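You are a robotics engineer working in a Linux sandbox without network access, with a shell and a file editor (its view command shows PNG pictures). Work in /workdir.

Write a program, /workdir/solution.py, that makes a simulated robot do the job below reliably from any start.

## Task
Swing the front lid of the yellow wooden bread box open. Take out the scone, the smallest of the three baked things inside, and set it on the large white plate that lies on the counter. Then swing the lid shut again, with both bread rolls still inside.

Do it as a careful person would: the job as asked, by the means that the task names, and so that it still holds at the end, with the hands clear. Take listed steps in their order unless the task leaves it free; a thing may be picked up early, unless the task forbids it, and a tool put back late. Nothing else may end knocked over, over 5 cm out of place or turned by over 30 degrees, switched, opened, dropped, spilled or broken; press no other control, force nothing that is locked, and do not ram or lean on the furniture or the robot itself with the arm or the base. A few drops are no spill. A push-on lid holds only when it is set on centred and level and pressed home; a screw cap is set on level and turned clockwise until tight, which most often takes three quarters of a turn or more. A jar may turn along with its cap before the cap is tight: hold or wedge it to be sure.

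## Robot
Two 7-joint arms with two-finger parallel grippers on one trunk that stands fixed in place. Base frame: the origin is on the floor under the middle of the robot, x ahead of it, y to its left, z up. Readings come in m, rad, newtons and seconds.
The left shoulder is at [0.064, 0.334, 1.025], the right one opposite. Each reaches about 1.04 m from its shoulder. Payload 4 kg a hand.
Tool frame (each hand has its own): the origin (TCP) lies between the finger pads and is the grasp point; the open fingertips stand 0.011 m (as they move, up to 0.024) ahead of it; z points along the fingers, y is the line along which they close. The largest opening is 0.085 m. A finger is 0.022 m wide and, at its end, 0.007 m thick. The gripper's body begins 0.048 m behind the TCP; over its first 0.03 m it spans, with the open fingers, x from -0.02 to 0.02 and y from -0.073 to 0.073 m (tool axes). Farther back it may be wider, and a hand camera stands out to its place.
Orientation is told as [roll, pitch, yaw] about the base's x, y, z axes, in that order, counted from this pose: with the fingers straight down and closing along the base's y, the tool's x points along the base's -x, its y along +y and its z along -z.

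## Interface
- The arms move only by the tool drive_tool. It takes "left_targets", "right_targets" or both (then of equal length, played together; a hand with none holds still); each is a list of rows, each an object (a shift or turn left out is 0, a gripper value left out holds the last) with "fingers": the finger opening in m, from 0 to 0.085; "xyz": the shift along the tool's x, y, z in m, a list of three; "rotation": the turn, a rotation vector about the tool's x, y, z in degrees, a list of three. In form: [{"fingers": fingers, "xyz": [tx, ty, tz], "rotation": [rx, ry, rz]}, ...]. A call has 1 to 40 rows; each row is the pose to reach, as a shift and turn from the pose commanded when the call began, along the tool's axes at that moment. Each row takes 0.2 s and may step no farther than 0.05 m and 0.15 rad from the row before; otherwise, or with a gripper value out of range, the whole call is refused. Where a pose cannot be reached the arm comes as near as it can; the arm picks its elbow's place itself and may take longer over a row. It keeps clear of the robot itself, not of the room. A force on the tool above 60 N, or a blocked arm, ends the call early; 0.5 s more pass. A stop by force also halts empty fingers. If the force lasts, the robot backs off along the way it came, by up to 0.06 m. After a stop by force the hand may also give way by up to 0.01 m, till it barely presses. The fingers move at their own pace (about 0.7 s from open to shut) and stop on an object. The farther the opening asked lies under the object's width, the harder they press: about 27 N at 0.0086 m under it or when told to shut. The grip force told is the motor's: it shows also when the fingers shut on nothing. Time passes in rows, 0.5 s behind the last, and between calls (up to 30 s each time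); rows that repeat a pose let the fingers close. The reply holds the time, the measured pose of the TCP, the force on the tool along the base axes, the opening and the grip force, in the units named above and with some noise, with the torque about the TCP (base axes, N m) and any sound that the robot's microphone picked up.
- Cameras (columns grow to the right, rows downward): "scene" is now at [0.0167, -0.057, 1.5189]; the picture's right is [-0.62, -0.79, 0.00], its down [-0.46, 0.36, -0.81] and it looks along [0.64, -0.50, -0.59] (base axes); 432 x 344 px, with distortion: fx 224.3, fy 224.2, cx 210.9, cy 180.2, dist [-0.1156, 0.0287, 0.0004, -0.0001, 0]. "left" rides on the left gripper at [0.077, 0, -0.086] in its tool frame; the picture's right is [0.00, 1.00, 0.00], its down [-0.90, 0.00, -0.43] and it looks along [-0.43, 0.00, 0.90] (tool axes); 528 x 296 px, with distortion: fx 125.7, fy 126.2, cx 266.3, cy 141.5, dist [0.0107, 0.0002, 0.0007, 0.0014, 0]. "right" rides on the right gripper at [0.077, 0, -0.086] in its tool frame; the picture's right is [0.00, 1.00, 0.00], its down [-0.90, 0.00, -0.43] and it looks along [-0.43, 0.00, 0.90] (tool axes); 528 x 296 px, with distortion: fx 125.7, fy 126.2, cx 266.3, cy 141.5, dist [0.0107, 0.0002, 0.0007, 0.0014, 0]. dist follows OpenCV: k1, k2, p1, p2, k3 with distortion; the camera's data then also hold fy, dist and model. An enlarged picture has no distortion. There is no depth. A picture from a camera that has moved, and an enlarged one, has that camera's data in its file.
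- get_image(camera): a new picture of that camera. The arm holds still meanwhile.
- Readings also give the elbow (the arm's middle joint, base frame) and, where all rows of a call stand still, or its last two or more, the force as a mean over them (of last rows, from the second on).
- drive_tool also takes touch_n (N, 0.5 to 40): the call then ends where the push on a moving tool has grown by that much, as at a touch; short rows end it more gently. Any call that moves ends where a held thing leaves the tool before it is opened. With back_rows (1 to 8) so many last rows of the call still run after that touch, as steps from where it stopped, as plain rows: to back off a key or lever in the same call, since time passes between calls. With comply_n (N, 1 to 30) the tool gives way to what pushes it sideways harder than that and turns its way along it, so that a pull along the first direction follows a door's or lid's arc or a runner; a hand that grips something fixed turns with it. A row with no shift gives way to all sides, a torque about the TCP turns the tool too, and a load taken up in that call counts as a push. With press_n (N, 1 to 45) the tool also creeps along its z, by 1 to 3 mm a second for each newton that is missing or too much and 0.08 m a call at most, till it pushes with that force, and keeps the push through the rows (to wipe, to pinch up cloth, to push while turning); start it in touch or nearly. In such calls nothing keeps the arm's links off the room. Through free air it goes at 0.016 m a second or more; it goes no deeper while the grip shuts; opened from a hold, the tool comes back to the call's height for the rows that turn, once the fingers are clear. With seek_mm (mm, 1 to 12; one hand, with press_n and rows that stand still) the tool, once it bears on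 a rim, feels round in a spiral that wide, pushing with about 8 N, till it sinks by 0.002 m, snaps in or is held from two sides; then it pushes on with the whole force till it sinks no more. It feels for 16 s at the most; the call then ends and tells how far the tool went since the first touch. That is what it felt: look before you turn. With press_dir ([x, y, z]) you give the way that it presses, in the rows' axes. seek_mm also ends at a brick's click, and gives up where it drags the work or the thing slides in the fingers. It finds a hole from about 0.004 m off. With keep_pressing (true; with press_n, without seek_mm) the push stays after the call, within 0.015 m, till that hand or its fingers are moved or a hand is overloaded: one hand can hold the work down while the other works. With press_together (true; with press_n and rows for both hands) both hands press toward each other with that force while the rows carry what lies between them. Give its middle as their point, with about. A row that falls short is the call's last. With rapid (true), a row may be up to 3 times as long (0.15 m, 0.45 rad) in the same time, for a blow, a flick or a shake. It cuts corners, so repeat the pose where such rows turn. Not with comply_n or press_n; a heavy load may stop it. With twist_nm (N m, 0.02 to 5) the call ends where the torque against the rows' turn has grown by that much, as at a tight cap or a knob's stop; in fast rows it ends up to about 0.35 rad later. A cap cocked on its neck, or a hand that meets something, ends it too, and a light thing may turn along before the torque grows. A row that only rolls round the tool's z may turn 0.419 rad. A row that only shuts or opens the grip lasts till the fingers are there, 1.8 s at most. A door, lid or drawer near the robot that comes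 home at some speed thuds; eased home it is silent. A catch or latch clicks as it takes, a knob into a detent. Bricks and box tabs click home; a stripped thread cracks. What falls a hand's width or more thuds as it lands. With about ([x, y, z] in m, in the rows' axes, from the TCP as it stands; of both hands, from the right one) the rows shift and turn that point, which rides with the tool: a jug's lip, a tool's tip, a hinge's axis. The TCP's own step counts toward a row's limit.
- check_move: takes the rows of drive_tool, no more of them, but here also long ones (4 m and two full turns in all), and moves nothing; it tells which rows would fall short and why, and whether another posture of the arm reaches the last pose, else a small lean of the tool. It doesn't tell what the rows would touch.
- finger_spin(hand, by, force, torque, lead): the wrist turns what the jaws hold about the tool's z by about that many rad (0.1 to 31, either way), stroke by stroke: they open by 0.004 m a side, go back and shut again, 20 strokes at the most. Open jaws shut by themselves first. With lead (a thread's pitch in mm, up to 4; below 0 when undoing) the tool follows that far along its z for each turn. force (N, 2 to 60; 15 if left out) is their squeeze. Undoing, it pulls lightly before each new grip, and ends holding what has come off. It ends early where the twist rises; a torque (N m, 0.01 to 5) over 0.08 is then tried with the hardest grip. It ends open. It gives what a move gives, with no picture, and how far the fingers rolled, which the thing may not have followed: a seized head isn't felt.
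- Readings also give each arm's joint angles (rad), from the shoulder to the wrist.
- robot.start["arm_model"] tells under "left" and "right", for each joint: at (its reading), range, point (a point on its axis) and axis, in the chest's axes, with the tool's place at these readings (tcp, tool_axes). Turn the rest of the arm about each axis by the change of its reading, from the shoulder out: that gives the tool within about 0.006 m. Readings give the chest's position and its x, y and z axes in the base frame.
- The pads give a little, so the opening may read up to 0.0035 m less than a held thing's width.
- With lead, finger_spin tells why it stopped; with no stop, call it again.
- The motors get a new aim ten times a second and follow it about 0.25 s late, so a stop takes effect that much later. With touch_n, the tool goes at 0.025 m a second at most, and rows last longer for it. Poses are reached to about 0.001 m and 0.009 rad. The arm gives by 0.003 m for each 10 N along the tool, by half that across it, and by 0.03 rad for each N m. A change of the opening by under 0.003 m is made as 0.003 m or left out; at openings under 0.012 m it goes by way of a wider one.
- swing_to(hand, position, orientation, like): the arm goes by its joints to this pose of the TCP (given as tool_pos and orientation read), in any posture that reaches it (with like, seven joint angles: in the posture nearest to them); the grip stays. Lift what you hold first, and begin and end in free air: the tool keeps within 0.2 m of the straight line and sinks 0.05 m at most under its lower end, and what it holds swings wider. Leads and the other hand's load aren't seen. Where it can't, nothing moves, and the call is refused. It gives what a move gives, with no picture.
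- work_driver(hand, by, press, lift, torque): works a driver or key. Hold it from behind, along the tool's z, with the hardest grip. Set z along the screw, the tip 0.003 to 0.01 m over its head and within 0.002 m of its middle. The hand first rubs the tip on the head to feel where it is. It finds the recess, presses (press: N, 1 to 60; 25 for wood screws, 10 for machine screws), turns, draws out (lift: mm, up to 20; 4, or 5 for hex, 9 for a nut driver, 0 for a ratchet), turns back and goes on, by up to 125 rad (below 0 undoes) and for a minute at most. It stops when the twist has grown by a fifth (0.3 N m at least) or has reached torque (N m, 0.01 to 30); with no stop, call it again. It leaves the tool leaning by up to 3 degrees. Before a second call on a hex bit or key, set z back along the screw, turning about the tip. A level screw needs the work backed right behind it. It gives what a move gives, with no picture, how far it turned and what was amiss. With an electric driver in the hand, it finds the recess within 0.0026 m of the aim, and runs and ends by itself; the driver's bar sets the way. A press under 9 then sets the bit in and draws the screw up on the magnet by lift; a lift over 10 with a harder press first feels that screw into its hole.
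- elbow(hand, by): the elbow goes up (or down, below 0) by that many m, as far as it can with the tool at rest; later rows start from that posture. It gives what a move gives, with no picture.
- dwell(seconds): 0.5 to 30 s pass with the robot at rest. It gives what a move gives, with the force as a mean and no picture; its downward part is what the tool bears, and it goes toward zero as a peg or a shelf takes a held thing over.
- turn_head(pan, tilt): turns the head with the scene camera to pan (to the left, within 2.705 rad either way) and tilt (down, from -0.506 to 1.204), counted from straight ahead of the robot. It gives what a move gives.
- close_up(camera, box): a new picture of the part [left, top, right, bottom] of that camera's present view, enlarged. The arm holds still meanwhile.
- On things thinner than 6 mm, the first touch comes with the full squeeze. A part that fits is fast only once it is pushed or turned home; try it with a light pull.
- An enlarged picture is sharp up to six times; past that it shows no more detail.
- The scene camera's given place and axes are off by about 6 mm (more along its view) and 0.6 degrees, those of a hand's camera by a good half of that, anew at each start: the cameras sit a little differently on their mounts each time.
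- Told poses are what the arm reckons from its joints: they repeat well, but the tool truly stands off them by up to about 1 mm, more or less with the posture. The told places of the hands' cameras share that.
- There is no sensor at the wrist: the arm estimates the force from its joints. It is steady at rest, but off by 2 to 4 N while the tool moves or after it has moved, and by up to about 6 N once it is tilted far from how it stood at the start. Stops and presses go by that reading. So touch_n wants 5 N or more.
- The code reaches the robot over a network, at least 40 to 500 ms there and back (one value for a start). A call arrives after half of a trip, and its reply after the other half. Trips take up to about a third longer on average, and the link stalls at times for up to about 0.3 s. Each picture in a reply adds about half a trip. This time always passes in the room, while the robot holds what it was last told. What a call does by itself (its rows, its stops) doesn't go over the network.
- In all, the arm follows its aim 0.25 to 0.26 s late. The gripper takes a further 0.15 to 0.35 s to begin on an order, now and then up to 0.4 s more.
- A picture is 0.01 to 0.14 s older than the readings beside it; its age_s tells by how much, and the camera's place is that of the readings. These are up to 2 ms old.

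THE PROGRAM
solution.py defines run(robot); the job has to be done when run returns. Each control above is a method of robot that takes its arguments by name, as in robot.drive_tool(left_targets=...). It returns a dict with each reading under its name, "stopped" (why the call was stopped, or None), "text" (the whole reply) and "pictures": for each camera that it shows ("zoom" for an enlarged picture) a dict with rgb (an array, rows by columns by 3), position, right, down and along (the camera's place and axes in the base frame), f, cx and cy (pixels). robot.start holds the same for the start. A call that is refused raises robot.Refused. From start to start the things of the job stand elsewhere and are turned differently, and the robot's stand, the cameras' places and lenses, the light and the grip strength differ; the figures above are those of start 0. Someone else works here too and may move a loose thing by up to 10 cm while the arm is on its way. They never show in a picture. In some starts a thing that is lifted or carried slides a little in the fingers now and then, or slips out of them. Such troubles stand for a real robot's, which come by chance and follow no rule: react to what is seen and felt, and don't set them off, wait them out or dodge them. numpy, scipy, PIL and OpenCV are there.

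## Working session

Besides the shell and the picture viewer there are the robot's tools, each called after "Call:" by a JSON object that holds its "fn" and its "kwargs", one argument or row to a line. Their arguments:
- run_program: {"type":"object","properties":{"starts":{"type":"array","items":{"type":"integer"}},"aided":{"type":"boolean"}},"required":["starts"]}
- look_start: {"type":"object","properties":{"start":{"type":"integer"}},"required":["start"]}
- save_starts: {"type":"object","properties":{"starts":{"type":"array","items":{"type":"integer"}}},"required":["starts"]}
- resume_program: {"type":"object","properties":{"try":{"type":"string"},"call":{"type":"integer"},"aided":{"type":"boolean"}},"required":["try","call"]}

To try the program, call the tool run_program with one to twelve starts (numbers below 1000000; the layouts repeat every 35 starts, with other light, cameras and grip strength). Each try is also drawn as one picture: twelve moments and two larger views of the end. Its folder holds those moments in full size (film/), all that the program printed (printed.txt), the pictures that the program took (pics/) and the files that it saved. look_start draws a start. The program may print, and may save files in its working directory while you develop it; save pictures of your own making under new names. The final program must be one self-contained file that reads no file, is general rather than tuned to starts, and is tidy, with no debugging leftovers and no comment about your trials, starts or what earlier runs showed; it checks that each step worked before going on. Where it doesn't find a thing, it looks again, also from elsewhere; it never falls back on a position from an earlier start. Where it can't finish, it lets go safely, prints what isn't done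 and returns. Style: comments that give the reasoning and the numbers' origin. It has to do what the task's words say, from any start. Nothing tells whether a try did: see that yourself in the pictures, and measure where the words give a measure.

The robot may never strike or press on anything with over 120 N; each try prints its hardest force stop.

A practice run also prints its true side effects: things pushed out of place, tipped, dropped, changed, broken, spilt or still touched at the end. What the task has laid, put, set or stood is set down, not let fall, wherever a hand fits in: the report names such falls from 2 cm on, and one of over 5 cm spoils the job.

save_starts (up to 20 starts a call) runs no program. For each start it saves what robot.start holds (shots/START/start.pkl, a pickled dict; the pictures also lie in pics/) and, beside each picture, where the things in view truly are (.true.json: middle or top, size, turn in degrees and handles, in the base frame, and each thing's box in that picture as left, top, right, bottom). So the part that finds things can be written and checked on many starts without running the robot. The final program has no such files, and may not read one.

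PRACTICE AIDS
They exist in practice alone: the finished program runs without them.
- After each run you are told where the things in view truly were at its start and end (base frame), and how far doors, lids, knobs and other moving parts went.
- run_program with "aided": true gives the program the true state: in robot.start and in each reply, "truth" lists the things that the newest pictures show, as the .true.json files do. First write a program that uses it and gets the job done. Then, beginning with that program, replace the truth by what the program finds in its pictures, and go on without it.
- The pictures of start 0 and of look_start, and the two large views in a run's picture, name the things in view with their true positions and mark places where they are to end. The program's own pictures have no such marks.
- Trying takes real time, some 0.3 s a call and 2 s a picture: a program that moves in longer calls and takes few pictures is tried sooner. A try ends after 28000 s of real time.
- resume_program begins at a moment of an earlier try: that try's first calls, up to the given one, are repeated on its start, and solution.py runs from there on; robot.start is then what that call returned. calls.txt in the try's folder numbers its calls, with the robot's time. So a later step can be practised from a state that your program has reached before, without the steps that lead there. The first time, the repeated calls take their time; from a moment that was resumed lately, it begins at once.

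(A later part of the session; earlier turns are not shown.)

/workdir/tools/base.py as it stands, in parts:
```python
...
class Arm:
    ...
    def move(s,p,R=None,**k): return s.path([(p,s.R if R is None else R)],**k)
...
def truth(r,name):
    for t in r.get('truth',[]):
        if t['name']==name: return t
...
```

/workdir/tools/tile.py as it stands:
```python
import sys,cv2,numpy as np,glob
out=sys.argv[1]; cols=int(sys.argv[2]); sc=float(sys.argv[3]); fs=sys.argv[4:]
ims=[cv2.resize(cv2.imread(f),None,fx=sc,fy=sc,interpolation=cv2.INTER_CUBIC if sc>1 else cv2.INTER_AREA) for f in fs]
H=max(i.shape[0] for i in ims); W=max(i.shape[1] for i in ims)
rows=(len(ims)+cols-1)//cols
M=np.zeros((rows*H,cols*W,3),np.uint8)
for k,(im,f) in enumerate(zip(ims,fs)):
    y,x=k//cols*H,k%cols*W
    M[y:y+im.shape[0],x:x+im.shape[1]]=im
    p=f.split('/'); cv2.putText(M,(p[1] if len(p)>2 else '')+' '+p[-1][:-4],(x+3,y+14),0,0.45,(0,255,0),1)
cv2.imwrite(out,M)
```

```bash
cd /workdir; cat > tools/e20.py <<'EOF'
def run(robot):
    A=Arm(robot)
    print(truth(robot.get_image(camera='right'),'scone'))
    for w in [0.068,0.0648,0.0616,0.0584]:
        r=robot.drive_tool(right_targets=[{'fingers':w}]); out=[(r['time_s'],r['right_grip_width'],r['right_gripper_force'],r['stopped'])]
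        for k in range(3):
            r=robot.dwell(seconds=0.5); out.append((r['right_grip_width'],r['right_gripper_force']))
        print(w,out)
    print(truth(robot.get_image(camera='right'),'scone'))
    robot.drive_tool(right_targets=[{'fingers':0.085}])
    A.move(A.p-0.09*A.R[:,2])
EOF
cat tools/base.py tools/e20.py > solution.py
```

```text
(no output)
```

Call:
{"fn": "resume_program", "kwargs": {
  "try": "013_start5",
  "call": 56,
  "aided": true
}}

```text
start 5: the program ran to its end; ended at 109 s after 20 calls; force stops 0; side effects: biscuit broken; picture: runs/014_start5/film.png
truly, at the start (base frame, m): bread box lid middle [0.878, -0.25, 1.016], turned to -0.0 degrees (shut 0.0, open 50.0); supper plate middle [0.626, -0.396, 0.921], turned -158.0 degrees; front right burner knob middle [0.442, 0.17, 0.838], turned to 0.0 degrees (shut 0.0, open 200.0); front right burner grate middle [0.61, 0.232, 0.932], turned -90.0 degrees; back right burner knob middle [0.442, 0.248, 0.838], turned to 0.0 degrees (shut 0.0, open 200.0)
truly, at the end (base frame, m): bread box lid middle [0.979, -0.25, 1.068], turned to 49.6 degrees (shut 0.0, open 50.0); scone middle [0.914, -0.153, 0.954], turned -83.0 degrees; supper plate middle [0.626, -0.396, 0.921], turned -158.0 degrees; bread roll middle [0.97, -0.25, 0.953]; bread box middle [0.95, -0.25, 1.001], turned -90.0 degrees; butter dish middle [0.99, -0.117, 1.095], turned -86.0 degrees; butter dish cover middle [0.99, -0.117, 1.131], turned -86.0 degrees; creamer middle [0.985, -0.215, 1.131], turned -90.0 degrees; bread roll middle [0.97, -0.36, 0.953]; toothpick jar middle [1.0, -0.28, 1.134], turned -90.0 degrees; fire extinguisher middle [1.032, -0.008, 1.148], turned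 -90.0 degrees; honey bottle middle [0.99, -0.37, 1.163], turned -90.0 degrees; extinguisher lever middle [1.032, -0.023, 1.277], turned to -0.0 degrees (shut 0.0, open 14.0); corner chest top drawer middle [0.685, -0.399, 0.752], slid to 0.0 (shut 0.0, open 0.4); back right burner grate middle [0.835, 0.232, 0.932], turned -90.0 degrees; left toaster lever middle [0.886, -0.546, 1.046], slid to -0.0 (shut 0.0, open 0.066)
truly, parts that move: bread box lid turns from 0 (shut) to 50 (open) degrees: -0 at the start, -0 to 49.6 on the way, 49.6 at the end; front right burner knob turns from 0 (shut) to 200 (open) degrees: 0 at the start, 0 to 0 on the way, 0 at the end; back right burner knob turns from 0 (shut) to 200 (open) degrees: 0 at the start, 0 to 0 on the way, 0 at the end; left toaster lever slides from 0 (shut) to 66 (open) mm: -0 at the start, -0 to -0 on the way, -0 at the end; toast shade dial turns from 0 (shut) to 240 (open) degrees: 0 at the start, 0 to 0 on the way, 0 at the end; corner chest top drawer slides from 0 (shut) to 400 (open) mm: 0 at the start, 0 to 0 on the way, 0 at the end; right cancel key slides from 0 (shut) to 3 (open) mm: -0 at the start, -0 to -0 on the way, -0 at the end; extinguisher lever turns from 0 (shut) to 14 (open) degrees: -0 at the start, -0 to -0 on the way, -0 at the end
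{'name': 'scone', 'centre': [0.914, -0.15, 0.954], 'size': [0.069, 0.068, 0.048], 'yaw': -84.0, 'tilt': 0, 'foot_top_z': [0.93, 0.978]}
0.068 [(87.8, 0.068, 0.1, None), (0.068, 0.0), (0.068, 0.0), (0.068, 0.2)]
0.0648 [(92.8, 0.0653, 0.0, None), (0.0653, 0.0), (0.0653, 0.4), (0.0653, 0.1)]
0.0616 [(97.8, 0.0624, 0.2, None), (0.0624, 0.4), (0.0624, 0.8), (0.0624, 0.2)]
0.0584 [(102.8, 0.0588, 1.3, None), (0.0588, 0.6), (0.0588, 0.8), (0.0588, 1.1)]
{'name': 'scone', 'centre': [0.915, -0.153, 0.954], 'size': [0.069, 0.068, 0.048], 'yaw': -83.0, 'tilt': 2, 'foot_top_z': [0.929, 0.98]}
```

```bash
cd /workdir; cat > tools/e21.py <<'EOF'
def run(robot):
    A=Arm(robot)
    robot.drive_tool(right_targets=[{'fingers':0.085}])
EOF
cat tools/base.py tools/e21.py > solution.py; sed -n '26,40p' runs/013_start5/calls.txt
```

```text
26 51.1 s drive_tool
27 53.1 s drive_tool
28 54.9 s drive_tool
29 55.1 s get_image
30 56.3 s drive_tool
31 56.5 s get_image
32 56.8 s get_image
33 58.6 s drive_tool
34 59.9 s drive_tool
35 60.1 s close_up
36 60.4 s get_image
37 61.4 s drive_tool
38 61.6 s close_up
39 61.9 s get_image
40 66.4 s drive_tool
```

Call:
{"fn": "resume_program", "kwargs": {
  "try": "013_start5",
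  "call": 40
}}

```text
start 5: the program ran to its end; ended at 67 s after 1 calls; force stops 0; side effects: biscuit broken; picture: runs/015_start5/film.png
truly, at the start (base frame, m): bread box lid middle [0.878, -0.25, 1.016], turned to -0.0 degrees (shut 0.0, open 50.0); supper plate middle [0.626, -0.396, 0.921], turned -158.0 degrees; front right burner knob middle [0.442, 0.17, 0.838], turned to 0.0 degrees (shut 0.0, open 200.0); front right burner grate middle [0.61, 0.232, 0.932], turned -90.0 degrees; back right burner knob middle [0.442, 0.248, 0.838], turned to 0.0 degrees (shut 0.0, open 200.0)
truly, at the end (base frame, m): bread box lid middle [0.979, -0.25, 1.068], turned to 49.6 degrees (shut 0.0, open 50.0); scone middle [0.977, -0.141, 0.954], turned -90.0 degrees; supper plate middle [0.626, -0.396, 0.921], turned -158.0 degrees; bread box middle [0.95, -0.25, 1.001], turned -90.0 degrees; bread roll middle [0.97, -0.25, 0.953]; butter dish middle [0.99, -0.117, 1.095], turned -86.0 degrees; butter dish cover middle [0.99, -0.117, 1.131], turned -86.0 degrees; creamer middle [0.985, -0.215, 1.131], turned -90.0 degrees; bread roll middle [0.97, -0.36, 0.953]; toothpick jar middle [1.0, -0.28, 1.134], turned -90.0 degrees; fire extinguisher middle [1.032, -0.008, 1.148], turned -90.0 degrees; honey bottle middle [0.99, -0.37, 1.163], turned -90.0 degrees; extinguisher lever middle [1.032, -0.023, 1.277], turned to -0.0 degrees (shut 0.0, open 14.0); back right burner grate middle [0.835, 0.232, 0.932], turned -90.0 degrees; front right burner grate middle [0.61, 0.232, 0.932], turned -90.0 degrees; left toaster lever middle [0.886, -0.546, 1.046], slid to -0.0 (shut 0.0, open 0.066)
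truly, parts that move: bread box lid turns from 0 (shut) to 50 (open) degrees: -0 at the start, -0 to 49.6 on the way, 49.6 at the end; front right burner knob turns from 0 (shut) to 200 (open) degrees: 0 at the start, 0 to 0 on the way, 0 at the end; back right burner knob turns from 0 (shut) to 200 (open) degrees: 0 at the start, 0 to 0 on the way, 0 at the end; left toaster lever slides from 0 (shut) to 66 (open) mm: -0 at the start, -0 to -0 on the way, -0 at the end; toast shade dial turns from 0 (shut) to 240 (open) degrees: 0 at the start, 0 to 0 on the way, 0 at the end; corner chest top drawer slides from 0 (shut) to 400 (open) mm: 0 at the start, 0 to 0 on the way, 0 at the end; right cancel key slides from 0 (shut) to 3 (open) mm: -0 at the start, -0 to -0 on the way, -0 at the end; extinguisher lever turns from 0 (shut) to 14 (open) degrees: -0 at the start, -0 to -0 on the way, -0 at the end
```

```bash
cd /workdir; grep -n " 67.6 s\| 45.7 s" runs/013_start0/calls.txt; cat > tools/e22.py <<'EOF'
W=0.054
def run(robot):
    A=Arm(robot)
    for w in W+0.0031*np.arange(4,-1,-1):
        r=robot.drive_tool(right_targets=[{'fingers':float(w)}]*3); out=[]
        for k in range(6):
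            r=robot.dwell(seconds=0.5); out.append(r['right_gripper_force'])
        print(round(w,4),r['right_grip_width'],out,round(np.mean(out),2),r['stopped'])
    robot.drive_tool(right_targets=[{'fingers':0.085}])
EOF
cat tools/base.py tools/e22.py > solution.py
```

```text
25:25 45.7 s drive_tool
44:44 67.6 s drive_tool
```

Call:
{"fn": "resume_program", "kwargs": {
  "try": "013_start0",
  "call": 44
}}

```text
start 0: the program ran to its end; ended at 112 s after 36 calls; force stops 0; side effects: none; picture: runs/016_start0/film.png
truly, at the start (base frame, m): bread box lid middle [0.878, -0.3, 1.016], turned to -0.0 degrees (shut 0.0, open 50.0); supper plate middle [0.605, -0.567, 0.921], turned 157.0 degrees; front right burner grate middle [0.61, 0.182, 0.932], turned -90.0 degrees; front right burner knob middle [0.442, 0.12, 0.838], turned to 0.0 degrees (shut 0.0, open 200.0); back right burner knob middle [0.442, 0.198, 0.838], turned to 0.0 degrees (shut 0.0, open 200.0)
truly, at the end (base frame, m): bread box lid middle [0.98, -0.3, 1.068], turned to 49.9 degrees (shut 0.0, open 50.0); scone middle [0.905, -0.199, 0.954], turned -86.0 degrees; supper plate middle [0.605, -0.567, 0.921], turned 157.0 degrees; bread roll middle [0.97, -0.301, 0.953]; bread box middle [0.949, -0.3, 1.001], turned -90.0 degrees; butter dish middle [0.99, -0.167, 1.095], turned -86.0 degrees; butter dish cover middle [0.99, -0.167, 1.131], turned -86.0 degrees; creamer middle [0.985, -0.265, 1.131], turned -90.0 degrees; bread roll middle [0.97, -0.41, 0.953]; toothpick jar middle [1.0, -0.33, 1.134], turned -90.0 degrees; fire extinguisher middle [1.032, -0.059, 1.148], turned -90.0 degrees; honey bottle middle [0.99, -0.42, 1.163], turned -90.0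 degrees; extinguisher lever middle [1.032, -0.073, 1.277], turned to -0.0 degrees (shut 0.0, open 14.0); back right burner grate middle [0.835, 0.182, 0.932], turned -90.0 degrees; corner chest top drawer middle [0.685, -0.449, 0.752], slid to 0.0 (shut 0.0, open 0.4); left toaster lever middle [0.886, -0.596, 1.046], slid to -0.0 (shut 0.0, open 0.066)
truly, parts that move: bread box lid turns from 0 (shut) to 50 (open) degrees: -0 at the start, -0 to 49.9 on the way, 49.9 at the end; front right burner knob turns from 0 (shut) to 200 (open) degrees: 0 at the start, 0 to 0 on the way, 0 at the end; back right burner knob turns from 0 (shut) to 200 (open) degrees: 0 at the start, 0 to 0 on the way, 0 at the end; left cancel key slides from 0 (shut) to 3 (open) mm: -0 at the start, -0 to -0 on the way, -0 at the end; left toaster lever slides from 0 (shut) to 66 (open) mm: -0 at the start, -0 to -0 on the way, -0 at the end; corner chest top drawer slides from 0 (shut) to 400 (open) mm: 0 at the start, 0 to 0 on the way, 0 at the end; toast shade dial turns from 0 (shut) to 240 (open) degrees: 0 at the start, 0 to 0 on the way, 0 at the end; right cancel key slides from 0 (shut) to 3 (open) mm: -0 at the start, -0 to -0 on the way, -0 at the end
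0.0664 0.0662 [0.5, 0.5, 0.2, 0.6, 0.4, 0.2] 0.4 None
0.0633 0.0637 [1.0, 0.9, 0.8, 0.6, 1.0, 1.1] 0.9 None
0.0602 0.0608 [1.8, 1.4, 0.9, 1.3, 1.6, 1.5] 1.42 None
0.0571 0.0587 [2.5, 2.7, 2.5, 2.7, 2.5, 3.0] 2.65 None
0.054 0.0554 [4.8, 4.6, 4.4, 4.9, 4.2, 4.4] 4.55 None
```

```bash
cd /workdir; sed -i 's/^W=.*/W=0.051/; s/arange(4,-1,-1)/arange(5,-1,-1)/' tools/e22.py; cat tools/base.py tools/e22.py > solution.py
```

```text
(no output)
```

Call:
{"fn": "resume_program", "kwargs": {
  "try": "013_start0",
  "call": 44
}}

```text
start 0: the program ran to its end; ended at 121 s after 43 calls; force stops 0; side effects: none; picture: runs/017_start0/film.png
truly, at the start (base frame, m): bread box lid middle [0.878, -0.3, 1.016], turned to -0.0 degrees (shut 0.0, open 50.0); supper plate middle [0.605, -0.567, 0.921], turned 157.0 degrees; front right burner grate middle [0.61, 0.182, 0.932], turned -90.0 degrees; front right burner knob middle [0.442, 0.12, 0.838], turned to 0.0 degrees (shut 0.0, open 200.0); back right burner knob middle [0.442, 0.198, 0.838], turned to 0.0 degrees (shut 0.0, open 200.0)
truly, at the end (base frame, m): bread box lid middle [0.98, -0.3, 1.068], turned to 49.9 degrees (shut 0.0, open 50.0); scone middle [0.904, -0.199, 0.954], turned -86.0 degrees; supper plate middle [0.605, -0.567, 0.921], turned 157.0 degrees; bread roll middle [0.97, -0.301, 0.953]; bread box middle [0.949, -0.3, 1.001], turned -90.0 degrees; butter dish middle [0.99, -0.167, 1.095], turned -86.0 degrees; butter dish cover middle [0.99, -0.167, 1.131], turned -86.0 degrees; creamer middle [0.985, -0.265, 1.131], turned -90.0 degrees; bread roll middle [0.97, -0.41, 0.953]; toothpick jar middle [1.0, -0.33, 1.134], turned -90.0 degrees; fire extinguisher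 middle [1.032, -0.059, 1.148], turned -90.0 degrees; honey bottle middle [0.99, -0.42, 1.163], turned -90.0 degrees; extinguisher lever middle [1.032, -0.073, 1.277], turned to -0.0 degrees (shut 0.0, open 14.0); back right burner grate middle [0.835, 0.182, 0.932], turned -90.0 degrees; corner chest top drawer middle [0.685, -0.449, 0.752], slid to 0.0 (shut 0.0, open 0.4); left toaster lever middle [0.886, -0.596, 1.046], slid to -0.0 (shut 0.0, open 0.066)
truly, parts that move: bread box lid turns from 0 (shut) to 50 (open) degrees: -0 at the start, -0 to 49.9 on the way, 49.9 at the end; front right burner knob turns from 0 (shut) to 200 (open) degrees: 0 at the start, 0 to 0 on the way, 0 at the end; back right burner knob turns from 0 (shut) to 200 (open) degrees: 0 at the start, 0 to 0 on the way, 0 at the end; extinguisher lever turns from 0 (shut) to 14 (open) degrees: -0 at the start, -0 to -0 on the way, -0 at the end; corner chest top drawer slides from 0 (shut) to 400 (open) mm: 0 at the start, 0 to 0 on the way, 0 at the end; left toaster lever slides from 0 (shut) to 66 (open) mm: -0 at the start, -0 to -0 on the way, -0 at the end
0.0665 0.0662 [0.5, 0.5, 0.2, 0.6, 0.4, 0.2] 0.4 None
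0.0634 0.0637 [1.0, 0.9, 0.8, 0.6, 1.0, 1.1] 0.9 None
0.0603 0.0612 [1.6, 1.5, 2.0, 1.0, 1.4, 1.3] 1.47 None
0.0572 0.0583 [3.1, 2.7, 2.5, 2.7, 2.7, 2.9] 2.77 None
0.0541 0.0562 [4.7, 4.4, 4.0, 4.8, 4.4, 4.5] 4.47 None
0.051 0.0533 [6.0, 5.8, 6.0, 5.6, 5.7, 5.4] 5.75 None
```

```bash
cd /workdir; sed -n '22,26p' runs/013_start5/calls.txt; cat > tools/e22.py <<'EOF'
def run(robot):
    A=Arm(robot)
    for w in [0.066,0.0629,0.0598,0.0567,0.0536]:
        r=robot.drive_tool(right_targets=[{'fingers':float(w)}]*3); out=[(r['time_s'],r['right_grip_width'],r['right_gripper_force'])]
        for k in range(3):
            r=robot.dwell(seconds=0.5); out.append((r['time_s'],r['right_grip_width'],r['right_gripper_force']))
        print(round(w,4),out,truth(robot.get_image(camera='right'),'scone')['centre'])
    robot.drive_tool(right_targets=[{'fingers':0.085}])
EOF
cat tools/base.py tools/e22.py > solution.py
```

```text
22 42.0 s close_up
23 42.3 s get_image
24 46.8 s drive_tool
25 49.0 s drive_tool
26 51.1 s drive_tool
```

Call:
{"fn": "resume_program", "kwargs": {
  "try": "013_start5",
  "call": 24,
  "aided": true
}}

```text
start 5: the program ran to its end; ended at 78 s after 26 calls; force stops 0; side effects: none; picture: runs/018_start5/film.png
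truly, at the start (base frame, m): bread box lid middle [0.878, -0.25, 1.016], turned to -0.0 degrees (shut 0.0, open 50.0); supper plate middle [0.626, -0.396, 0.921], turned -158.0 degrees; front right burner knob middle [0.442, 0.17, 0.838], turned to 0.0 degrees (shut 0.0, open 200.0); front right burner grate middle [0.61, 0.232, 0.932], turned -90.0 degrees; back right burner knob middle [0.442, 0.248, 0.838], turned to 0.0 degrees (shut 0.0, open 200.0)
truly, at the end (base frame, m): bread box lid middle [0.979, -0.25, 1.068], turned to 49.6 degrees (shut 0.0, open 50.0); scone middle [0.985, -0.14, 0.954], turned -90.0 degrees; supper plate middle [0.626, -0.396, 0.921], turned -158.0 degrees; bread box middle [0.95, -0.25, 1.001], turned -90.0 degrees; bread roll middle [0.97, -0.25, 0.953]; butter dish middle [0.99, -0.117, 1.095], turned -86.0 degrees; butter dish cover middle [0.99, -0.117, 1.131], turned -86.0 degrees; creamer middle [0.985, -0.215, 1.131], turned -90.0 degrees; bread roll middle [0.97, -0.36, 0.953]; toothpick jar middle [1.0, -0.28, 1.134], turned -90.0 degrees; fire extinguisher middle [1.032, -0.008, 1.148], turned -90.0 degrees; honey bottle middle [0.99, -0.37, 1.163], turned -90.0 degrees; extinguisher lever middle [1.032, -0.023, 1.277], turned to -0.0 degrees (shut 0.0, open 14.0); back right burner grate middle [0.835, 0.232, 0.932], turned -90.0 degrees; front right burner grate middle [0.61, 0.232, 0.932], turned -90.0 degrees; oven dial middle [0.968, 0.247, 1.113], turned to 0.0 degrees (shut 0.0, open 300.0)
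truly, parts that move: bread box lid turns from 0 (shut) to 50 (open) degrees: -0 at the start, -0 to 49.6 on the way, 49.6 at the end; front right burner knob turns from 0 (shut) to 200 (open) degrees: 0 at the start, 0 to 0 on the way, 0 at the end; back right burner knob turns from 0 (shut) to 200 (open) degrees: 0 at the start, 0 to 0 on the way, 0 at the end; left toaster lever slides from 0 (shut) to 66 (open) mm: -0 at the start, -0 to -0 on the way, -0 at the end; toast shade dial turns from 0 (shut) to 240 (open) degrees: 0 at the start, 0 to 0 on the way, 0 at the end; corner chest top drawer slides from 0 (shut) to 400 (open) mm: 0 at the start, 0 to 0 on the way, 0 at the end; right cancel key slides from 0 (shut) to 3 (open) mm: -0 at the start, -0 to -0 on the way, -0 at the end; extinguisher lever turns from 0 (shut) to 14 (open) degrees: -0 at the start, -0 to -0 on the way, -0 at the end
0.066 [(49.0, 0.0668, 0.1), (50.2, 0.0668, 0.7), (51.4, 0.0668, 0.6), (52.6, 0.0668, 0.3)] [0.972, -0.141, 0.954]
0.0629 [(54.6, 0.0616, 2.0), (55.8, 0.062, 1.8), (57.0, 0.062, 1.3), (58.2, 0.062, 2.0)] [0.973, -0.141, 0.954]
0.0598 [(60.2, 0.0601, 2.4), (61.4, 0.0601, 2.6), (62.6, 0.0601, 3.4), (63.8, 0.0601, 3.3)] [0.973, -0.141, 0.954]
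0.0567 [(66.3, 0.0605, 0.0), (67.5, 0.0568, 12.4), (68.7, 0.0576, 8.6), (69.9, 0.0572, 3.6)] [0.977, -0.141, 0.955]
0.0536 [(72.4, 0.0543, 6.6), (73.5, 0.054, 4.8), (74.8, 0.054, 8.8), (75.9, 0.054, 8.7)] [0.984, -0.141, 0.954]
```

```bash
cd /workdir; cat > tools/e22.py <<'EOF'
def seq(robot,ws,n):
    for w in ws:
        t=robot.dwell(seconds=0.5)['time_s']
        r=robot.drive_tool(right_targets=[{'fingers':float(w)}]); out=[(round(r['right_grip_width']*1000,1),r['right_gripper_force'])]; dt=r['time_s']-t; st=r['stopped']
        for k in range(n):
            r=robot.dwell(seconds=0.5); out.append((round(r['right_grip_width']*1000,1),r['right_gripper_force']))
        print(round(w*1000,1),'dt',round(dt,1),out,st,truth(robot.get_image(camera='right'),'scone')['centre'])
def run(robot):
    A=Arm(robot); p=A.p.copy()
    A.move(p-0.08*A.R[:,2])
    seq(robot,[0.066,0.0629,0.0598,0.0567,0.0536],2)
    A.move(A.p,fingers=0.085,hold=2)
    A.move(p,step=0.01)
    seq(robot,[0.066,0.0629,0.0598,0.0567,0.0536],7)
    robot.drive_tool(right_targets=[{'fingers':0.085}])
EOF
cat tools/base.py tools/e22.py > solution.py
```

```text
(no output)
```

Call:
{"fn": "resume_program", "kwargs": {
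  "try": "013_start5",
  "call": 56,
  "aided": true
}}

```text
start 5: the program ran to its end; ended at 177 s after 79 calls; force stops 0; side effects: biscuit broken; picture: runs/019_start5/film.png
truly, at the start (base frame, m): bread box lid middle [0.878, -0.25, 1.016], turned to -0.0 degrees (shut 0.0, open 50.0); supper plate middle [0.626, -0.396, 0.921], turned -158.0 degrees; front right burner knob middle [0.442, 0.17, 0.838], turned to 0.0 degrees (shut 0.0, open 200.0); front right burner grate middle [0.61, 0.232, 0.932], turned -90.0 degrees; back right burner knob middle [0.442, 0.248, 0.838], turned to 0.0 degrees (shut 0.0, open 200.0)
truly, at the end (base frame, m): bread box lid middle [0.979, -0.25, 1.068], turned to 49.6 degrees (shut 0.0, open 50.0); scone middle [0.918, -0.154, 0.954], turned -80.0 degrees; supper plate middle [0.626, -0.396, 0.921], turned -158.0 degrees; bread roll middle [0.97, -0.25, 0.953]; bread box middle [0.95, -0.25, 1.001], turned -90.0 degrees; butter dish middle [0.99, -0.117, 1.095], turned -86.0 degrees; butter dish cover middle [0.99, -0.117, 1.131], turned -86.0 degrees; creamer middle [0.985, -0.215, 1.131], turned -90.0 degrees; bread roll middle [0.97, -0.36, 0.953]; toothpick jar middle [1.0, -0.28, 1.134], turned -90.0 degrees; fire extinguisher middle [1.032, -0.008, 1.148], turned -90.0 degrees; honey bottle middle [0.99, -0.37, 1.163], turned -90.0 degrees; extinguisher lever middle [1.032, -0.023, 1.277], turned to -0.0 degrees (shut 0.0, open 14.0); corner chest top drawer middle [0.685, -0.399, 0.752], slid to 0.0 (shut 0.0, open 0.4); back right burner grate middle [0.835, 0.232, 0.932], turned -90.0 degrees; left toaster lever middle [0.886, -0.546, 1.046], slid to -0.0 (shut 0.0, open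 0.066)
truly, parts that move: bread box lid turns from 0 (shut) to 50 (open) degrees: -0 at the start, -0 to 49.6 on the way, 49.6 at the end; front right burner knob turns from 0 (shut) to 200 (open) degrees: 0 at the start, 0 to 0 on the way, 0 at the end; back right burner knob turns from 0 (shut) to 200 (open) degrees: 0 at the start, 0 to 0 on the way, 0 at the end; extinguisher lever turns from 0 (shut) to 14 (open) degrees: -0 at the start, -0 to -0 on the way, -0 at the end; corner chest top drawer slides from 0 (shut) to 400 (open) mm: 0 at the start, 0 to 0 on the way, 0 at the end; left toaster lever slides from 0 (shut) to 66 (open) mm: -0 at the start, -0 to -0 on the way, -0 at the end
66.0 dt 1.3 [(66.0, 0.0), (66.0, 0.0), (66.0, 0.0)] None [0.914, -0.15, 0.954]
62.9 dt 1.4 [(63.2, 0.1), (63.2, 0.0), (63.2, 0.1)] None [0.914, -0.15, 0.954]
59.8 dt 1.4 [(60.1, 0.1), (60.1, 0.1), (60.1, 0.1)] None [0.914, -0.15, 0.954]
56.7 dt 1.4 [(57.2, 0.1), (57.2, 0.1), (57.2, 0.2)] None [0.914, -0.15, 0.954]
53.6 dt 1.5 [(54.0, 0.1), (54.0, 0.1), (54.0, 0.0)] None [0.914, -0.15, 0.954]
66.0 dt 1.3 [(66.0, 0.0), (66.0, 0.1), (66.0, 0.3), (66.0, 0.1), (66.0, 0.4), (66.0, 0.2), (66.0, 0.1), (66.0, 0.4)] None [0.914, -0.151, 0.954]
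62.9 dt 1.4 [(63.2, 0.4), (63.2, 0.1), (63.2, 0.2), (63.2, 0.2), (63.2, 0.3), (63.2, 0.2), (63.2, 0.0), (63.2, 0.5)] None [0.914, -0.152, 0.954]
59.8 dt 1.4 [(59.2, 1.3), (59.2, 1.1), (59.2, 1.2), (59.2, 1.2), (59.2, 1.2), (59.2, 0.3), (59.2, 0.6), (59.2, 0.7)] None [0.914, -0.153, 0.954]
56.7 dt 1.9 [(66.8, 0.0), (57.2, 1.9), (57.6, 1.8), (57.6, 1.8), (57.6, 1.7), (57.2, 1.3), (57.2, 2.1), (57.2, 1.1)] stopped in row 1 (right hand): the held thing left the tool; the commanded pose is now the measured one [0.915, -0.154, 0.954]
53.6 dt 2.0 [(55.3, 7.0), (55.3, 8.6), (55.3, 6.7), (54.9, 1.3), (54.9, 1.6), (54.9, 2.0), (54.9, 2.1), (54.9, 1.5)] stopped in row 1 (right hand): the held thing left the tool; the commanded pose is now the measured one [0.918, -0.154, 0.954]
```

```bash
cd /workdir; for r in runs/01[0-3]_start*; do echo == $r; grep -n "held thing" $r/printed.txt | sed -E 's/err .* F / F /; s/q \[[^]]*\]//; s/\(right hand\).*//' | cut -c1-140; done; cat runs/019_start5/calls.txt | sed -n '56,70p'
```

```text
== runs/010_start6
36:t 57.6 [ 0.9618 -0.1423  0.9654]  F [-0.3, -0.2, 0.5] w 0.0588 1.3  stopped in row 3 
38:t 60.5 [ 0.9279 -0.1465  0.9744]  F [1.6, 0.8, 0.5] w 0.0564 0.8  stopped in row 4 
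39:t 62.4 [ 0.891  -0.1631  0.9745]  F [1.9, 0.3, 0.5] w 0.0552 0.1  stopped in row 3 
== runs/011_start6
2:0.063 50.7 [ 0.9615 -0.1425  0.964 ] F [0.0, -0.5, 2.1] w 0.0631 1.8 stopped in row 3 
== runs/012_start6
1:0.061 50.7 [ 0.9617 -0.1425  0.964 ] F [0.1, 0.1, 1.3] w 0.0617 2.1  the held thing left the tool; the comma
12:0.06 70.3 [ 0.923  -0.147   0.9562] F [-1.6, 0.1, 0.6] w 0.0691 1.4  the held thing left the tool; the comma
21:hover 85.4 [ 0.6123 -0.2843  0.9721] F [1.0, -0.9, -0.4] w 0.0559 1.5 : the held thing left the tool; the comm
== runs/013_start0
55:t 75.5 [ 0.9051 -0.2003  0.973 ]  F [-0.2, -0.8, -3.8] w 0.0576 1.9  stopped in row 2 
== runs/013_start1
31:t 46.8 [ 0.9412 -0.1404  0.9654]  F [0.3, -0.1, 1.8] w 0.0633 1.7  stopped in row 2 
== runs/013_start5
27:t 49.0 [ 0.9629 -0.1415  0.966 ]  F [3.7, -1.2, 0.6] w 0.0668 0.1  stopped in row 3 
28:t 51.1 [ 0.9627 -0.1416  0.9662]  F [4.1, -1.1, 0.7] w 0.064 1.1  stopped in row 3 
29:t 53.1 [ 0.9626 -0.1415  0.9665]  F [4.3, -0.9, 0.8] w 0.0636 1.1  stopped in row 3 
30:t 54.9 [ 0.9619 -0.1415  0.9666]  F [3.8, -1.2, 0.6] w 0.058 4.3  stopped in row 3 
32:t 56.3 [ 0.9438 -0.1446  0.9673]  F [3.5, -0.1, 0.0] w 0.0568 0.0  stopped in row 2 
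47:t 71.5 [ 0.9618 -0.1438  0.9659]  F [3.3, -1.8, 2.6] w 0.0608 0.5  stopped in row 3 
48:t 73.0 [ 0.9617 -0.1439  0.966 ]  F [2.7, -1.9, 2.8] w 0.0608 10.6  stopped in row 3 
67:t 94.0 [ 0.9162 -0.1538  0.9537]  F [3.5, -1.1, 2.6] w 0.0549 6.3  stopped in row 3 
69:t 95.2 [ 0.9161 -0.1544  0.9674]  F [3.1, -2.2, 0.8] w 0.056 5.4  stopped in row 2 
71:t 96.6 [ 0.9156 -0.1543  0.9699]  F [3.1, -2.0, 1.5] w 0.0549 0.8  stopped in row 1 
97:t 122.2 [ 0.8624 -0.1561  0.9551]  F [2.3, -1.1, 2.0] w 0.058 1.3  stopped in row 3 
98:t 124.4 [ 0.862  -0.1559  0.9547]  F [2.3, -1.0, 2.5] w 0.0568 6.8  stopped in row 3 
100:t 125.8 [ 0.8617 -0.1564  0.969 ]  F [3.3, -1.6, 0.6] w 0.0549 1.5  stopped in row 2 
56 86.2 s drive_tool
57 87.5 s drive_tool
58 88.7 s dwell
59 90.0 s drive_tool
60 91.2 s dwell
61 92.4 s dwell
62 92.6 s get_image
63 93.9 s dwell
64 95.3 s drive_tool
65 96.5 s dwell
66 97.7 s dwell
67 97.9 s get_image
68 99.2 s dwell
69 100.6 s drive_tool
70 101.8 s dwell
```

```bash
cd /workdir; sed -n '22,75p' runs/013_start1/printed.txt | sed -E 's/err .* F / F /; s/q \[[^]]*\]//; s/\(right hand\).*//' | cut -c1-140
```

```text
plate 0.5829491520209504 -0.3005234226587245 0.6875
t 37.7 [ 0.875  -0.1517  0.9883]  F [-1.7, -0.5, 0.8] w 0.0851 0.2   
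  bun [ 0.9649 -0.1386  0.9289] 0.8 0.47
  next 0.0
TRUTH see [0.97, -0.14, 0.954] rel [ 95.   11.7 -34.3] yaw -90.0 tilt 0 [-5.1  1.4]
t 42.9 [ 0.9626 -0.1377  0.9658]  F [-3.9, -2.5, 1.6] w 0.0851 0.0   
t 44.5 [ 0.9625 -0.1378  0.9661]  F [-3.8, -2.0, 1.3] w 0.0663 0.7   
t 45.9 [ 0.9623 -0.1379  0.9654]  F [-3.5, -1.7, 1.8] w 0.0633 1.8   
TRUTH squeezed [0.97, -0.138, 0.954] rel [  7.7  -0.1 -11.4] yaw -88.0 tilt 0 
t 46.8 [ 0.9412 -0.1404  0.9654]  F [0.3, -0.1, 1.8] w 0.0633 1.7  stopped in row 2 
TRUTH carry [0.952, -0.14, 0.954] rel [ 10.8   0.4 -11.4] yaw -83.0 tilt 1 
t 49.2 [ 0.8933 -0.1485  0.9647]  F [-1.5, -1.2, 2.2] w 0.0623 0.1   
TRUTH carry [0.923, -0.145, 0.954] rel [ 29.7   3.5 -10.7] yaw -69.0 tilt 0 
TRUTH let go [0.923, -0.145, 0.954] rel [ 29.7   3.5 -10.7] yaw -69.0 tilt 0 
t 51.3 [ 0.8933 -0.1485  0.9645]  F [-1.5, -1.2, 2.2] w 0.0851 0.0   
t 52.7 [ 0.8072 -0.1616  0.988 ]  F [0.2, 0.8, 2.1] w 0.0851 0.1   
  bun [ 0.9193 -0.1435  0.9289] 0.91 0.64
  next 0.07
TRUTH see [0.923, -0.145, 0.954] rel [115.8  16.6 -34. ] yaw -69.0 tilt 0 [-3.7  1.5]
t 54.0 [ 0.8447 -0.1489  0.9939]  F [0.1, -2.4, 0.8] w 0.0851 0.0   
  bun [ 0.9183 -0.1445  0.9289] 0.87 0.68
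  next 0.0
TRUTH see [0.923, -0.145, 0.954] rel [ 78.3   3.9 -39.9] yaw -69.0 tilt 0 [-4.7  0.5]
t 59.1 [ 0.9246 -0.1446  0.9559]  F [-0.4, -1.6, 1.3] w 0.0851 0.0   
t 60.9 [ 0.9246 -0.1445  0.956 ]  F [-0.5, -1.7, 1.4] w 0.0663 0.5   
t 62.3 [ 0.9244 -0.1444  0.9562]  F [-1.0, -1.6, 1.7] w 0.0629 0.9   
t 63.9 [ 0.9242 -0.1444  0.9564]  F [-1.0, -1.4, 1.7] w 0.0608 1.2   
t 65.4 [ 0.9239 -0.1439  0.9565]  F [-1.1, -1.1, 3.2] w 0.058 3.2   
TRUTH squeezed [0.924, -0.144, 0.954] rel [ 0.1 -0.1 -2.5] yaw -69.0 tilt 1 
t 66.5 [ 0.9238 -0.1441  0.971 ]  F [-2.0, -1.5, 0.4] w 0.058 2.4   
TRUTH carry [0.924, -0.144, 0.969] rel [ 0.2  0.1 -2. ] yaw -69.0 tilt 1 
t 69.9 [ 0.7697 -0.1521  0.9713]  F [0.7, -1.7, 0.2] w 0.058 2.6   
TRUTH carry [0.77, -0.152, 0.969] rel [ 0.3  0.1 -2.3] yaw -69.0 tilt 1 
t 74.6 [ 0.5824 -0.3002  0.9708]  F [-0.4, -0.6, 1.0] w 0.058 2.3   
TRUTH carry [0.582, -0.3, 0.969] rel [-0.4  0.2 -1.8] yaw -96.0 tilt 6 
plate 0.5682467300556099 -0.2969139546080603 0.6041666666666666
t 75.8 [ 0.5686 -0.2961  0.9722]  F [-0.6, -2.6, -1.1] w 0.058 2.7   
TRUTH carry [0.568, -0.296, 0.97] rel [-0.6  0.1 -2.2] yaw -100.0 tilt 6 
plate 0.5681524377547353 -0.2968638217842814 0.6041666666666666
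t 79.0 [ 0.5684 -0.2962  0.9401]  F [-0.6, -1.5, 3.3] w 0.0583 3.9   
TRUTH let go [0.567, -0.296, 0.939] rel [-1.4  0.2 -1.1] yaw -101.0 tilt 0 
t 80.8 [ 0.5684 -0.2961  0.9401]  F [-0.1, -1.9, 2.3] w 0.0847 0.1   
t 82.2 [ 0.5006 -0.26    0.9881]  F [-1.1, -0.2, -0.8] w 0.0847 0.0   
plate 0.5671289542540628 -0.29613484921980593 0.875
  bun [ 0.5644 -0.2942  0.9139] 0.95 0.65
  next 0.0
TRUTH see [0.567, -0.296, 0.939] rel [ 66.4 -36.  -49.1] yaw -101.0 tilt 0 [-2.6  1.8]
t 84.8 [ 0.7097 -0.2495  1.0141]  F [-0.8, -1.2, 1.0] w 0.0847 0.0   
  bun [ 0.96   -0.2486  0.9289] 0.7 0.98
  bun [ 0.9601 -0.3566  0.9289] 0.66 0.92
  next 0.26
t 85.8 [ 0.7086 -0.249   1.0166]  F [-0.7, -2.4, -0.4] w 0.0847 0.1   
refit [-0.2541 -0.1078 -0.3135 -0.0184] 1.0 lid 49.8999999999998
t 87.6 [ 0.8325 -0.2487  1.0881]  F [-1.9, -1.2, 0.1] w 0.0405 0.2   
```

```bash
cd /workdir; sed -n '100,136p' runs/019_start5/calls.txt | tr '\n' ';'; cat > tools/e22.py <<'EOF'
def sample(robot,n):
    out=[]
    for k in range(n):
        r=robot.turn_head(pan=robot.start['head pan, tilt'][0],tilt=robot.start['head pan, tilt'][1]); out.append((r['time_s'],round(r['right_grip_width']*1000,1),r['right_gripper_force']))
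    return out
def run(robot):
    for w in [0.0567,0.0536]:
        r=robot.drive_tool(right_targets=[{'fingers':float(w)}])
        print(r['text'][-900:] if w>0.055 else '', r['time_s'],r['right_grip_width'],r['right_gripper_force'],r['stopped'])
        print(sample(robot,10))
    robot.drive_tool(right_targets=[{'fingers':0.085}])
EOF
cat tools/base.py tools/e22.py > solution.py
```

```text
100 136.6 s dwell;101 137.8 s dwell;102 139.0 s dwell;103 140.2 s dwell;104 140.3 s get_image;105 141.7 s dwell;106 143.1 s drive_tool;107 144.2 s dwell;108 145.4 s dwell;109 146.6 s dwell;110 147.8 s dwell;111 149.0 s dwell;112 150.2 s dwell;113 151.4 s dwell;114 151.6 s get_image;115 152.9 s dwell;116 154.8 s drive_tool;117 156.0 s dwell;118 157.2 s dwell;119 158.4 s dwell;120 159.6 s dwell;121 160.8 s dwell;122 162.0 s dwell;123 163.2 s dwell;124 163.4 s get_image;125 164.7 s dwell;126 166.7 s drive_tool;127 167.9 s dwell;128 169.1 s dwell;129 170.3 s dwell;130 171.5 s dwell;131 172.7 s dwell;132 173.9 s dwell;133 175.1 s dwell;134 175.3 s get_image;135 176.9 s drive_tool;
```

Call:
{"fn": "resume_program", "kwargs": {
  "try": "019_start5",
  "call": 115
}}

```text
start 5: the program ran to its end; ended at 182 s after 23 calls; force stops 0; side effects: biscuit broken; picture: runs/020_start5/film.png
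truly, at the start (base frame, m): bread box lid middle [0.878, -0.25, 1.016], turned to -0.0 degrees (shut 0.0, open 50.0); supper plate middle [0.626, -0.396, 0.921], turned -158.0 degrees; front right burner knob middle [0.442, 0.17, 0.838], turned to 0.0 degrees (shut 0.0, open 200.0); front right burner grate middle [0.61, 0.232, 0.932], turned -90.0 degrees; back right burner knob middle [0.442, 0.248, 0.838], turned to 0.0 degrees (shut 0.0, open 200.0)
truly, at the end (base frame, m): bread box lid middle [0.979, -0.25, 1.068], turned to 49.6 degrees (shut 0.0, open 50.0); scone middle [0.916, -0.154, 0.954], turned -81.0 degrees; supper plate middle [0.626, -0.396, 0.921], turned -158.0 degrees; bread roll middle [0.97, -0.25, 0.953]; bread box middle [0.95, -0.25, 1.001], turned -90.0 degrees; butter dish middle [0.99, -0.117, 1.095], turned -86.0 degrees; butter dish cover middle [0.99, -0.117, 1.131], turned -86.0 degrees; creamer middle [0.985, -0.215, 1.131], turned -90.0 degrees; bread roll middle [0.97, -0.36, 0.953]; toothpick jar middle [1.0, -0.28, 1.134], turned -90.0 degrees; fire extinguisher middle [1.032, -0.008, 1.148], turned -90.0 degrees; honey bottle middle [0.99, -0.37, 1.163], turned -90.0 degrees; extinguisher lever middle [1.032, -0.023, 1.277], turned to -0.0 degrees (shut 0.0, open 14.0); corner chest top drawer middle [0.685, -0.399, 0.752], slid to 0.0 (shut 0.0, open 0.4); back right burner grate middle [0.835, 0.232, 0.932], turned -90.0 degrees; left toaster lever middle [0.886, -0.546, 1.046], slid to -0.0 (shut 0.0, open 0.066)
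truly, parts that move: bread box lid turns from 0 (shut) to 50 (open) degrees: -0 at the start, -0 to 49.6 on the way, 49.6 at the end; front right burner knob turns from 0 (shut) to 200 (open) degrees: 0 at the start, 0 to 0 on the way, 0 at the end; back right burner knob turns from 0 (shut) to 200 (open) degrees: 0 at the start, 0 to 0 on the way, 0 at the end; extinguisher lever turns from 0 (shut) to 14 (open) degrees: -0 at the start, -0 to -0 on the way, -0 at the end; corner chest top drawer slides from 0 (shut) to 400 (open) mm: 0 at the start, 0 to 0 on the way, 0 at the end; left toaster lever slides from 0 (shut) to 66 (open) mm: -0 at the start, -0 to -0 on the way, -0 at the end
 0.0]
left_force: [0.7, 1.1, -1.5]
left_mean force: [0.68, 1.05, -1.46]
left_moment: [-0.07, 0.21, -0.09]
left_grip_width: 0.0852
left_gripper_force: 0.1
left_joint angles: [-1.082, 0.408, -1.817, 1.159, 0.447, 2.044, 2.601]
left_elbow: [0.1239, 0.4791, 1.414]
right_tool_pos: [0.9163, -0.1537, 0.9539]
right_orientation: [0.012, 1.115, -3.136]
right_force: [2.3, -2.2, 0.0]
right_mean force: [1.38, -2.9, 0.14]
right_moment: [0.1, 0.05, 0.32]
right_grip_width: 0.0668
right_gripper_force: 0.0
right_joint angles: [0.49, 0.981, 0.4, 1.216, -0.869, -0.108, 0.459]
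right_elbow: [0.372, -0.17, 1.257]
right joints allow a turn about the tool's z of: [5.76, -6.283]
chest position: [-0.0001, -0.0, 1.0247]
chest axes: [[1.0, 0.0, 0.0], [0.0, 1.0, 0.0], [0.0, 0.0, 1.0]]
head pan, tilt: [-0.48, 0.614]
stopped in row 1 (right hand): the held thing left the tool; the commanded pose is now the measured one 154.8 0.0668 0.0 stopped in row 1 (right hand): the held thing left the tool; the commanded pose is now the measured one
[(156.0, 57.2, 2.4), (157.2, 57.6, 1.8), (158.4, 57.6, 1.2), (159.6, 57.6, 1.8), (160.8, 57.2, 1.8), (162.0, 57.2, 1.8), (163.2, 57.2, 1.8), (164.4, 57.2, 1.9), (165.6, 57.2, 1.7), (166.8, 57.2, 1.6)]
 168.8 0.0553 5.0 stopped in row 1 (right hand): the held thing left the tool; the commanded pose is now the measured one
[(170.0, 54.0, 2.2), (171.2, 54.3, 2.3), (172.4, 54.3, 2.7), (173.6, 54.3, 2.9), (174.8, 54.3, 2.7), (176.0, 54.3, 3.0), (177.2, 54.0, 2.3), (178.4, 54.0, 2.5), (179.6, 54.0, 2.9), (180.8, 54.0, 2.7)]
```

```bash
cd /workdir; cat > tools/e22.py <<'EOF'
def run(robot):
    robot.close_up(camera='right',box=[206,140,326,250])
    for w in [0.066,0.0629,0.0598,0.0567,0.0536,0.0505,0.047,0.043]:
        r=robot.drive_tool(right_targets=[{'fingers':float(w)}]*3)
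        print(w,r['right_grip_width'],r['right_gripper_force'],r['stopped'],truth(robot.close_up(camera='right',box=[206,140,326,250]),'scone'))
    robot.drive_tool(right_targets=[{'fingers':0.085}]*3)
    robot.close_up(camera='right',box=[206,140,326,250])
EOF
cat tools/base.py tools/e22.py > solution.py
```

```text
(no output)
```

Call:
{"fn": "resume_program", "kwargs": {
  "try": "013_start0",
  "call": 44,
  "aided": true
}}

```text
start 0: the program ran to its end; ended at 85 s after 19 calls; force stops 0; side effects: biscuit broken; picture: runs/021_start0/film.png
truly, at the start (base frame, m): bread box lid middle [0.878, -0.3, 1.016], turned to -0.0 degrees (shut 0.0, open 50.0); supper plate middle [0.605, -0.567, 0.921], turned 157.0 degrees; front right burner grate middle [0.61, 0.182, 0.932], turned -90.0 degrees; front right burner knob middle [0.442, 0.12, 0.838], turned to 0.0 degrees (shut 0.0, open 200.0); back right burner knob middle [0.442, 0.198, 0.838], turned to 0.0 degrees (shut 0.0, open 200.0)
truly, at the end (base frame, m): bread box lid middle [0.98, -0.3, 1.068], turned to 49.9 degrees (shut 0.0, open 50.0); scone middle [0.904, -0.199, 0.954], turned -83.0 degrees; supper plate middle [0.605, -0.567, 0.921], turned 157.0 degrees; bread roll middle [0.97, -0.301, 0.953]; bread box middle [0.949, -0.3, 1.001], turned -90.0 degrees; butter dish middle [0.99, -0.167, 1.095], turned -86.0 degrees; butter dish cover middle [0.99, -0.167, 1.131], turned -86.0 degrees; creamer middle [0.985, -0.265, 1.131], turned -90.0 degrees; bread roll middle [0.97, -0.41, 0.953]; toothpick jar middle [1.0, -0.33, 1.134], turned -90.0 degrees; fire extinguisher middle [1.032, -0.059, 1.148], turned -90.0 degrees; honey bottle middle [0.99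, -0.42, 1.163], turned -90.0 degrees; extinguisher lever middle [1.032, -0.073, 1.277], turned to -0.0 degrees (shut 0.0, open 14.0); back right burner grate middle [0.835, 0.182, 0.932], turned -90.0 degrees; corner chest top drawer middle [0.685, -0.449, 0.752], slid to 0.0 (shut 0.0, open 0.4); left toaster lever middle [0.886, -0.596, 1.046], slid to -0.0 (shut 0.0, open 0.066)
truly, parts that move: bread box lid turns from 0 (shut) to 50 (open) degrees: -0 at the start, -0 to 49.9 on the way, 49.9 at the end; front right burner knob turns from 0 (shut) to 200 (open) degrees: 0 at the start, 0 to 0 on the way, 0 at the end; back right burner knob turns from 0 (shut) to 200 (open) degrees: 0 at the start, 0 to 0 on the way, 0 at the end; extinguisher lever turns from 0 (shut) to 14 (open) degrees: -0 at the start, -0 to -0 on the way, -0 at the end; corner chest top drawer slides from 0 (shut) to 400 (open) mm: 0 at the start, 0 to 0 on the way, 0 at the end; left toaster lever slides from 0 (shut) to 66 (open) mm: -0 at the start, -0 to -0 on the way, -0 at the end
0.066 0.0662 0.7 None {'name': 'scone', 'centre': [0.903, -0.2, 0.954], 'size': [0.069, 0.068, 0.048], 'yaw': -87.0, 'tilt': 1, 'foot_top_z': [0.929, 0.979]}
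0.0629 0.0634 1.3 None {'name': 'scone', 'centre': [0.903, -0.2, 0.954], 'size': [0.069, 0.068, 0.048], 'yaw': -87.0, 'tilt': 1, 'foot_top_z': [0.93, 0.978]}
0.0598 0.0608 1.2 None {'name': 'scone', 'centre': [0.903, -0.2, 0.954], 'size': [0.069, 0.068, 0.048], 'yaw': -86.0, 'tilt': 1, 'foot_top_z': [0.93, 0.978]}
0.0567 0.058 3.1 None {'name': 'scone', 'centre': [0.904, -0.2, 0.954], 'size': [0.069, 0.068, 0.048], 'yaw': -86.0, 'tilt': 1, 'foot_top_z': [0.93, 0.978]}
0.0536 0.0554 4.0 None {'name': 'scone', 'centre': [0.904, -0.2, 0.954], 'size': [0.069, 0.068, 0.048], 'yaw': -86.0, 'tilt': 1, 'foot_top_z': [0.93, 0.978]}
0.0505 0.0533 5.6 None {'name': 'scone', 'centre': [0.904, -0.2, 0.954], 'size': [0.069, 0.068, 0.048], 'yaw': -85.0, 'tilt': 1, 'foot_top_z': [0.93, 0.979]}
0.047 0.0497 6.0 None {'name': 'scone', 'centre': [0.905, -0.2, 0.955], 'size': [0.069, 0.068, 0.048], 'yaw': -83.0, 'tilt': 3, 'foot_top_z': [0.929, 0.981]}
0.043 0.0464 7.1 None {'name': 'scone', 'centre': [0.905, -0.2, 0.955], 'size': [0.069, 0.068, 0.048], 'yaw': -83.0, 'tilt': 3, 'foot_top_z': [0.929, 0.981]}
```

```bash
cd /workdir; ls runs/021_start0/pics/*zoom.png | tail -10 | xargs python tools/tile.py /tmp/a.png 5 0.6
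```

```text
(no output)
```

View /tmp/a.png

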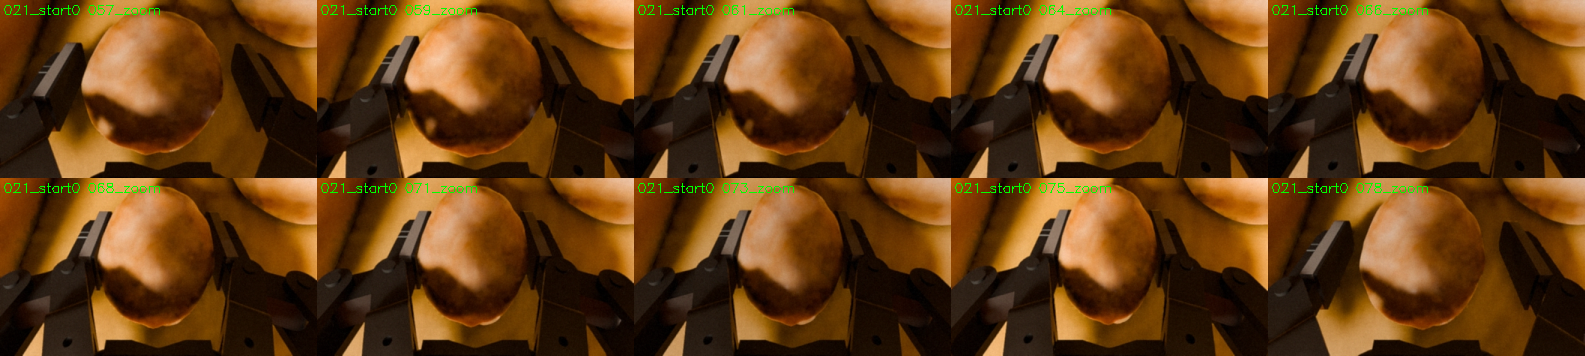

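```bash
cd /workdir; cat > tools/e22.py <<'EOF'
def run(robot):
    t=robot.start['time_s']
    for pat in [[62],[58],[66,62,58,54],[66,61,56],[66,62.9,59.8,56.7],[61],[57],[65,61,57],[63,58.5],[66,62.9,59.8,56.7],[60]]:
        out=[]
        for w in pat:
            r=robot.drive_tool(right_targets=[{'fingers':w/1000}]); dt=r['time_s']-t
            d=robot.dwell(seconds=0.5); t=d['time_s']
            out.append(f"{w}: dt{dt:.1f} {r['right_grip_width']*1000:.1f}/{r['right_gripper_force']} {d['right_grip_width']*1000:.1f}/{d['right_gripper_force']}"+(' LEFT' if r['stopped'] else ''))
        r=robot.drive_tool(right_targets=[{'fingers':0.085}]); t=robot.dwell(seconds=2)['time_s']
        print(' | '.join(out))
    print(truth(robot.get_image(camera='right'),'scone'))
EOF
cat tools/base.py tools/e22.py > solution.py
```

```text
(no output)
```

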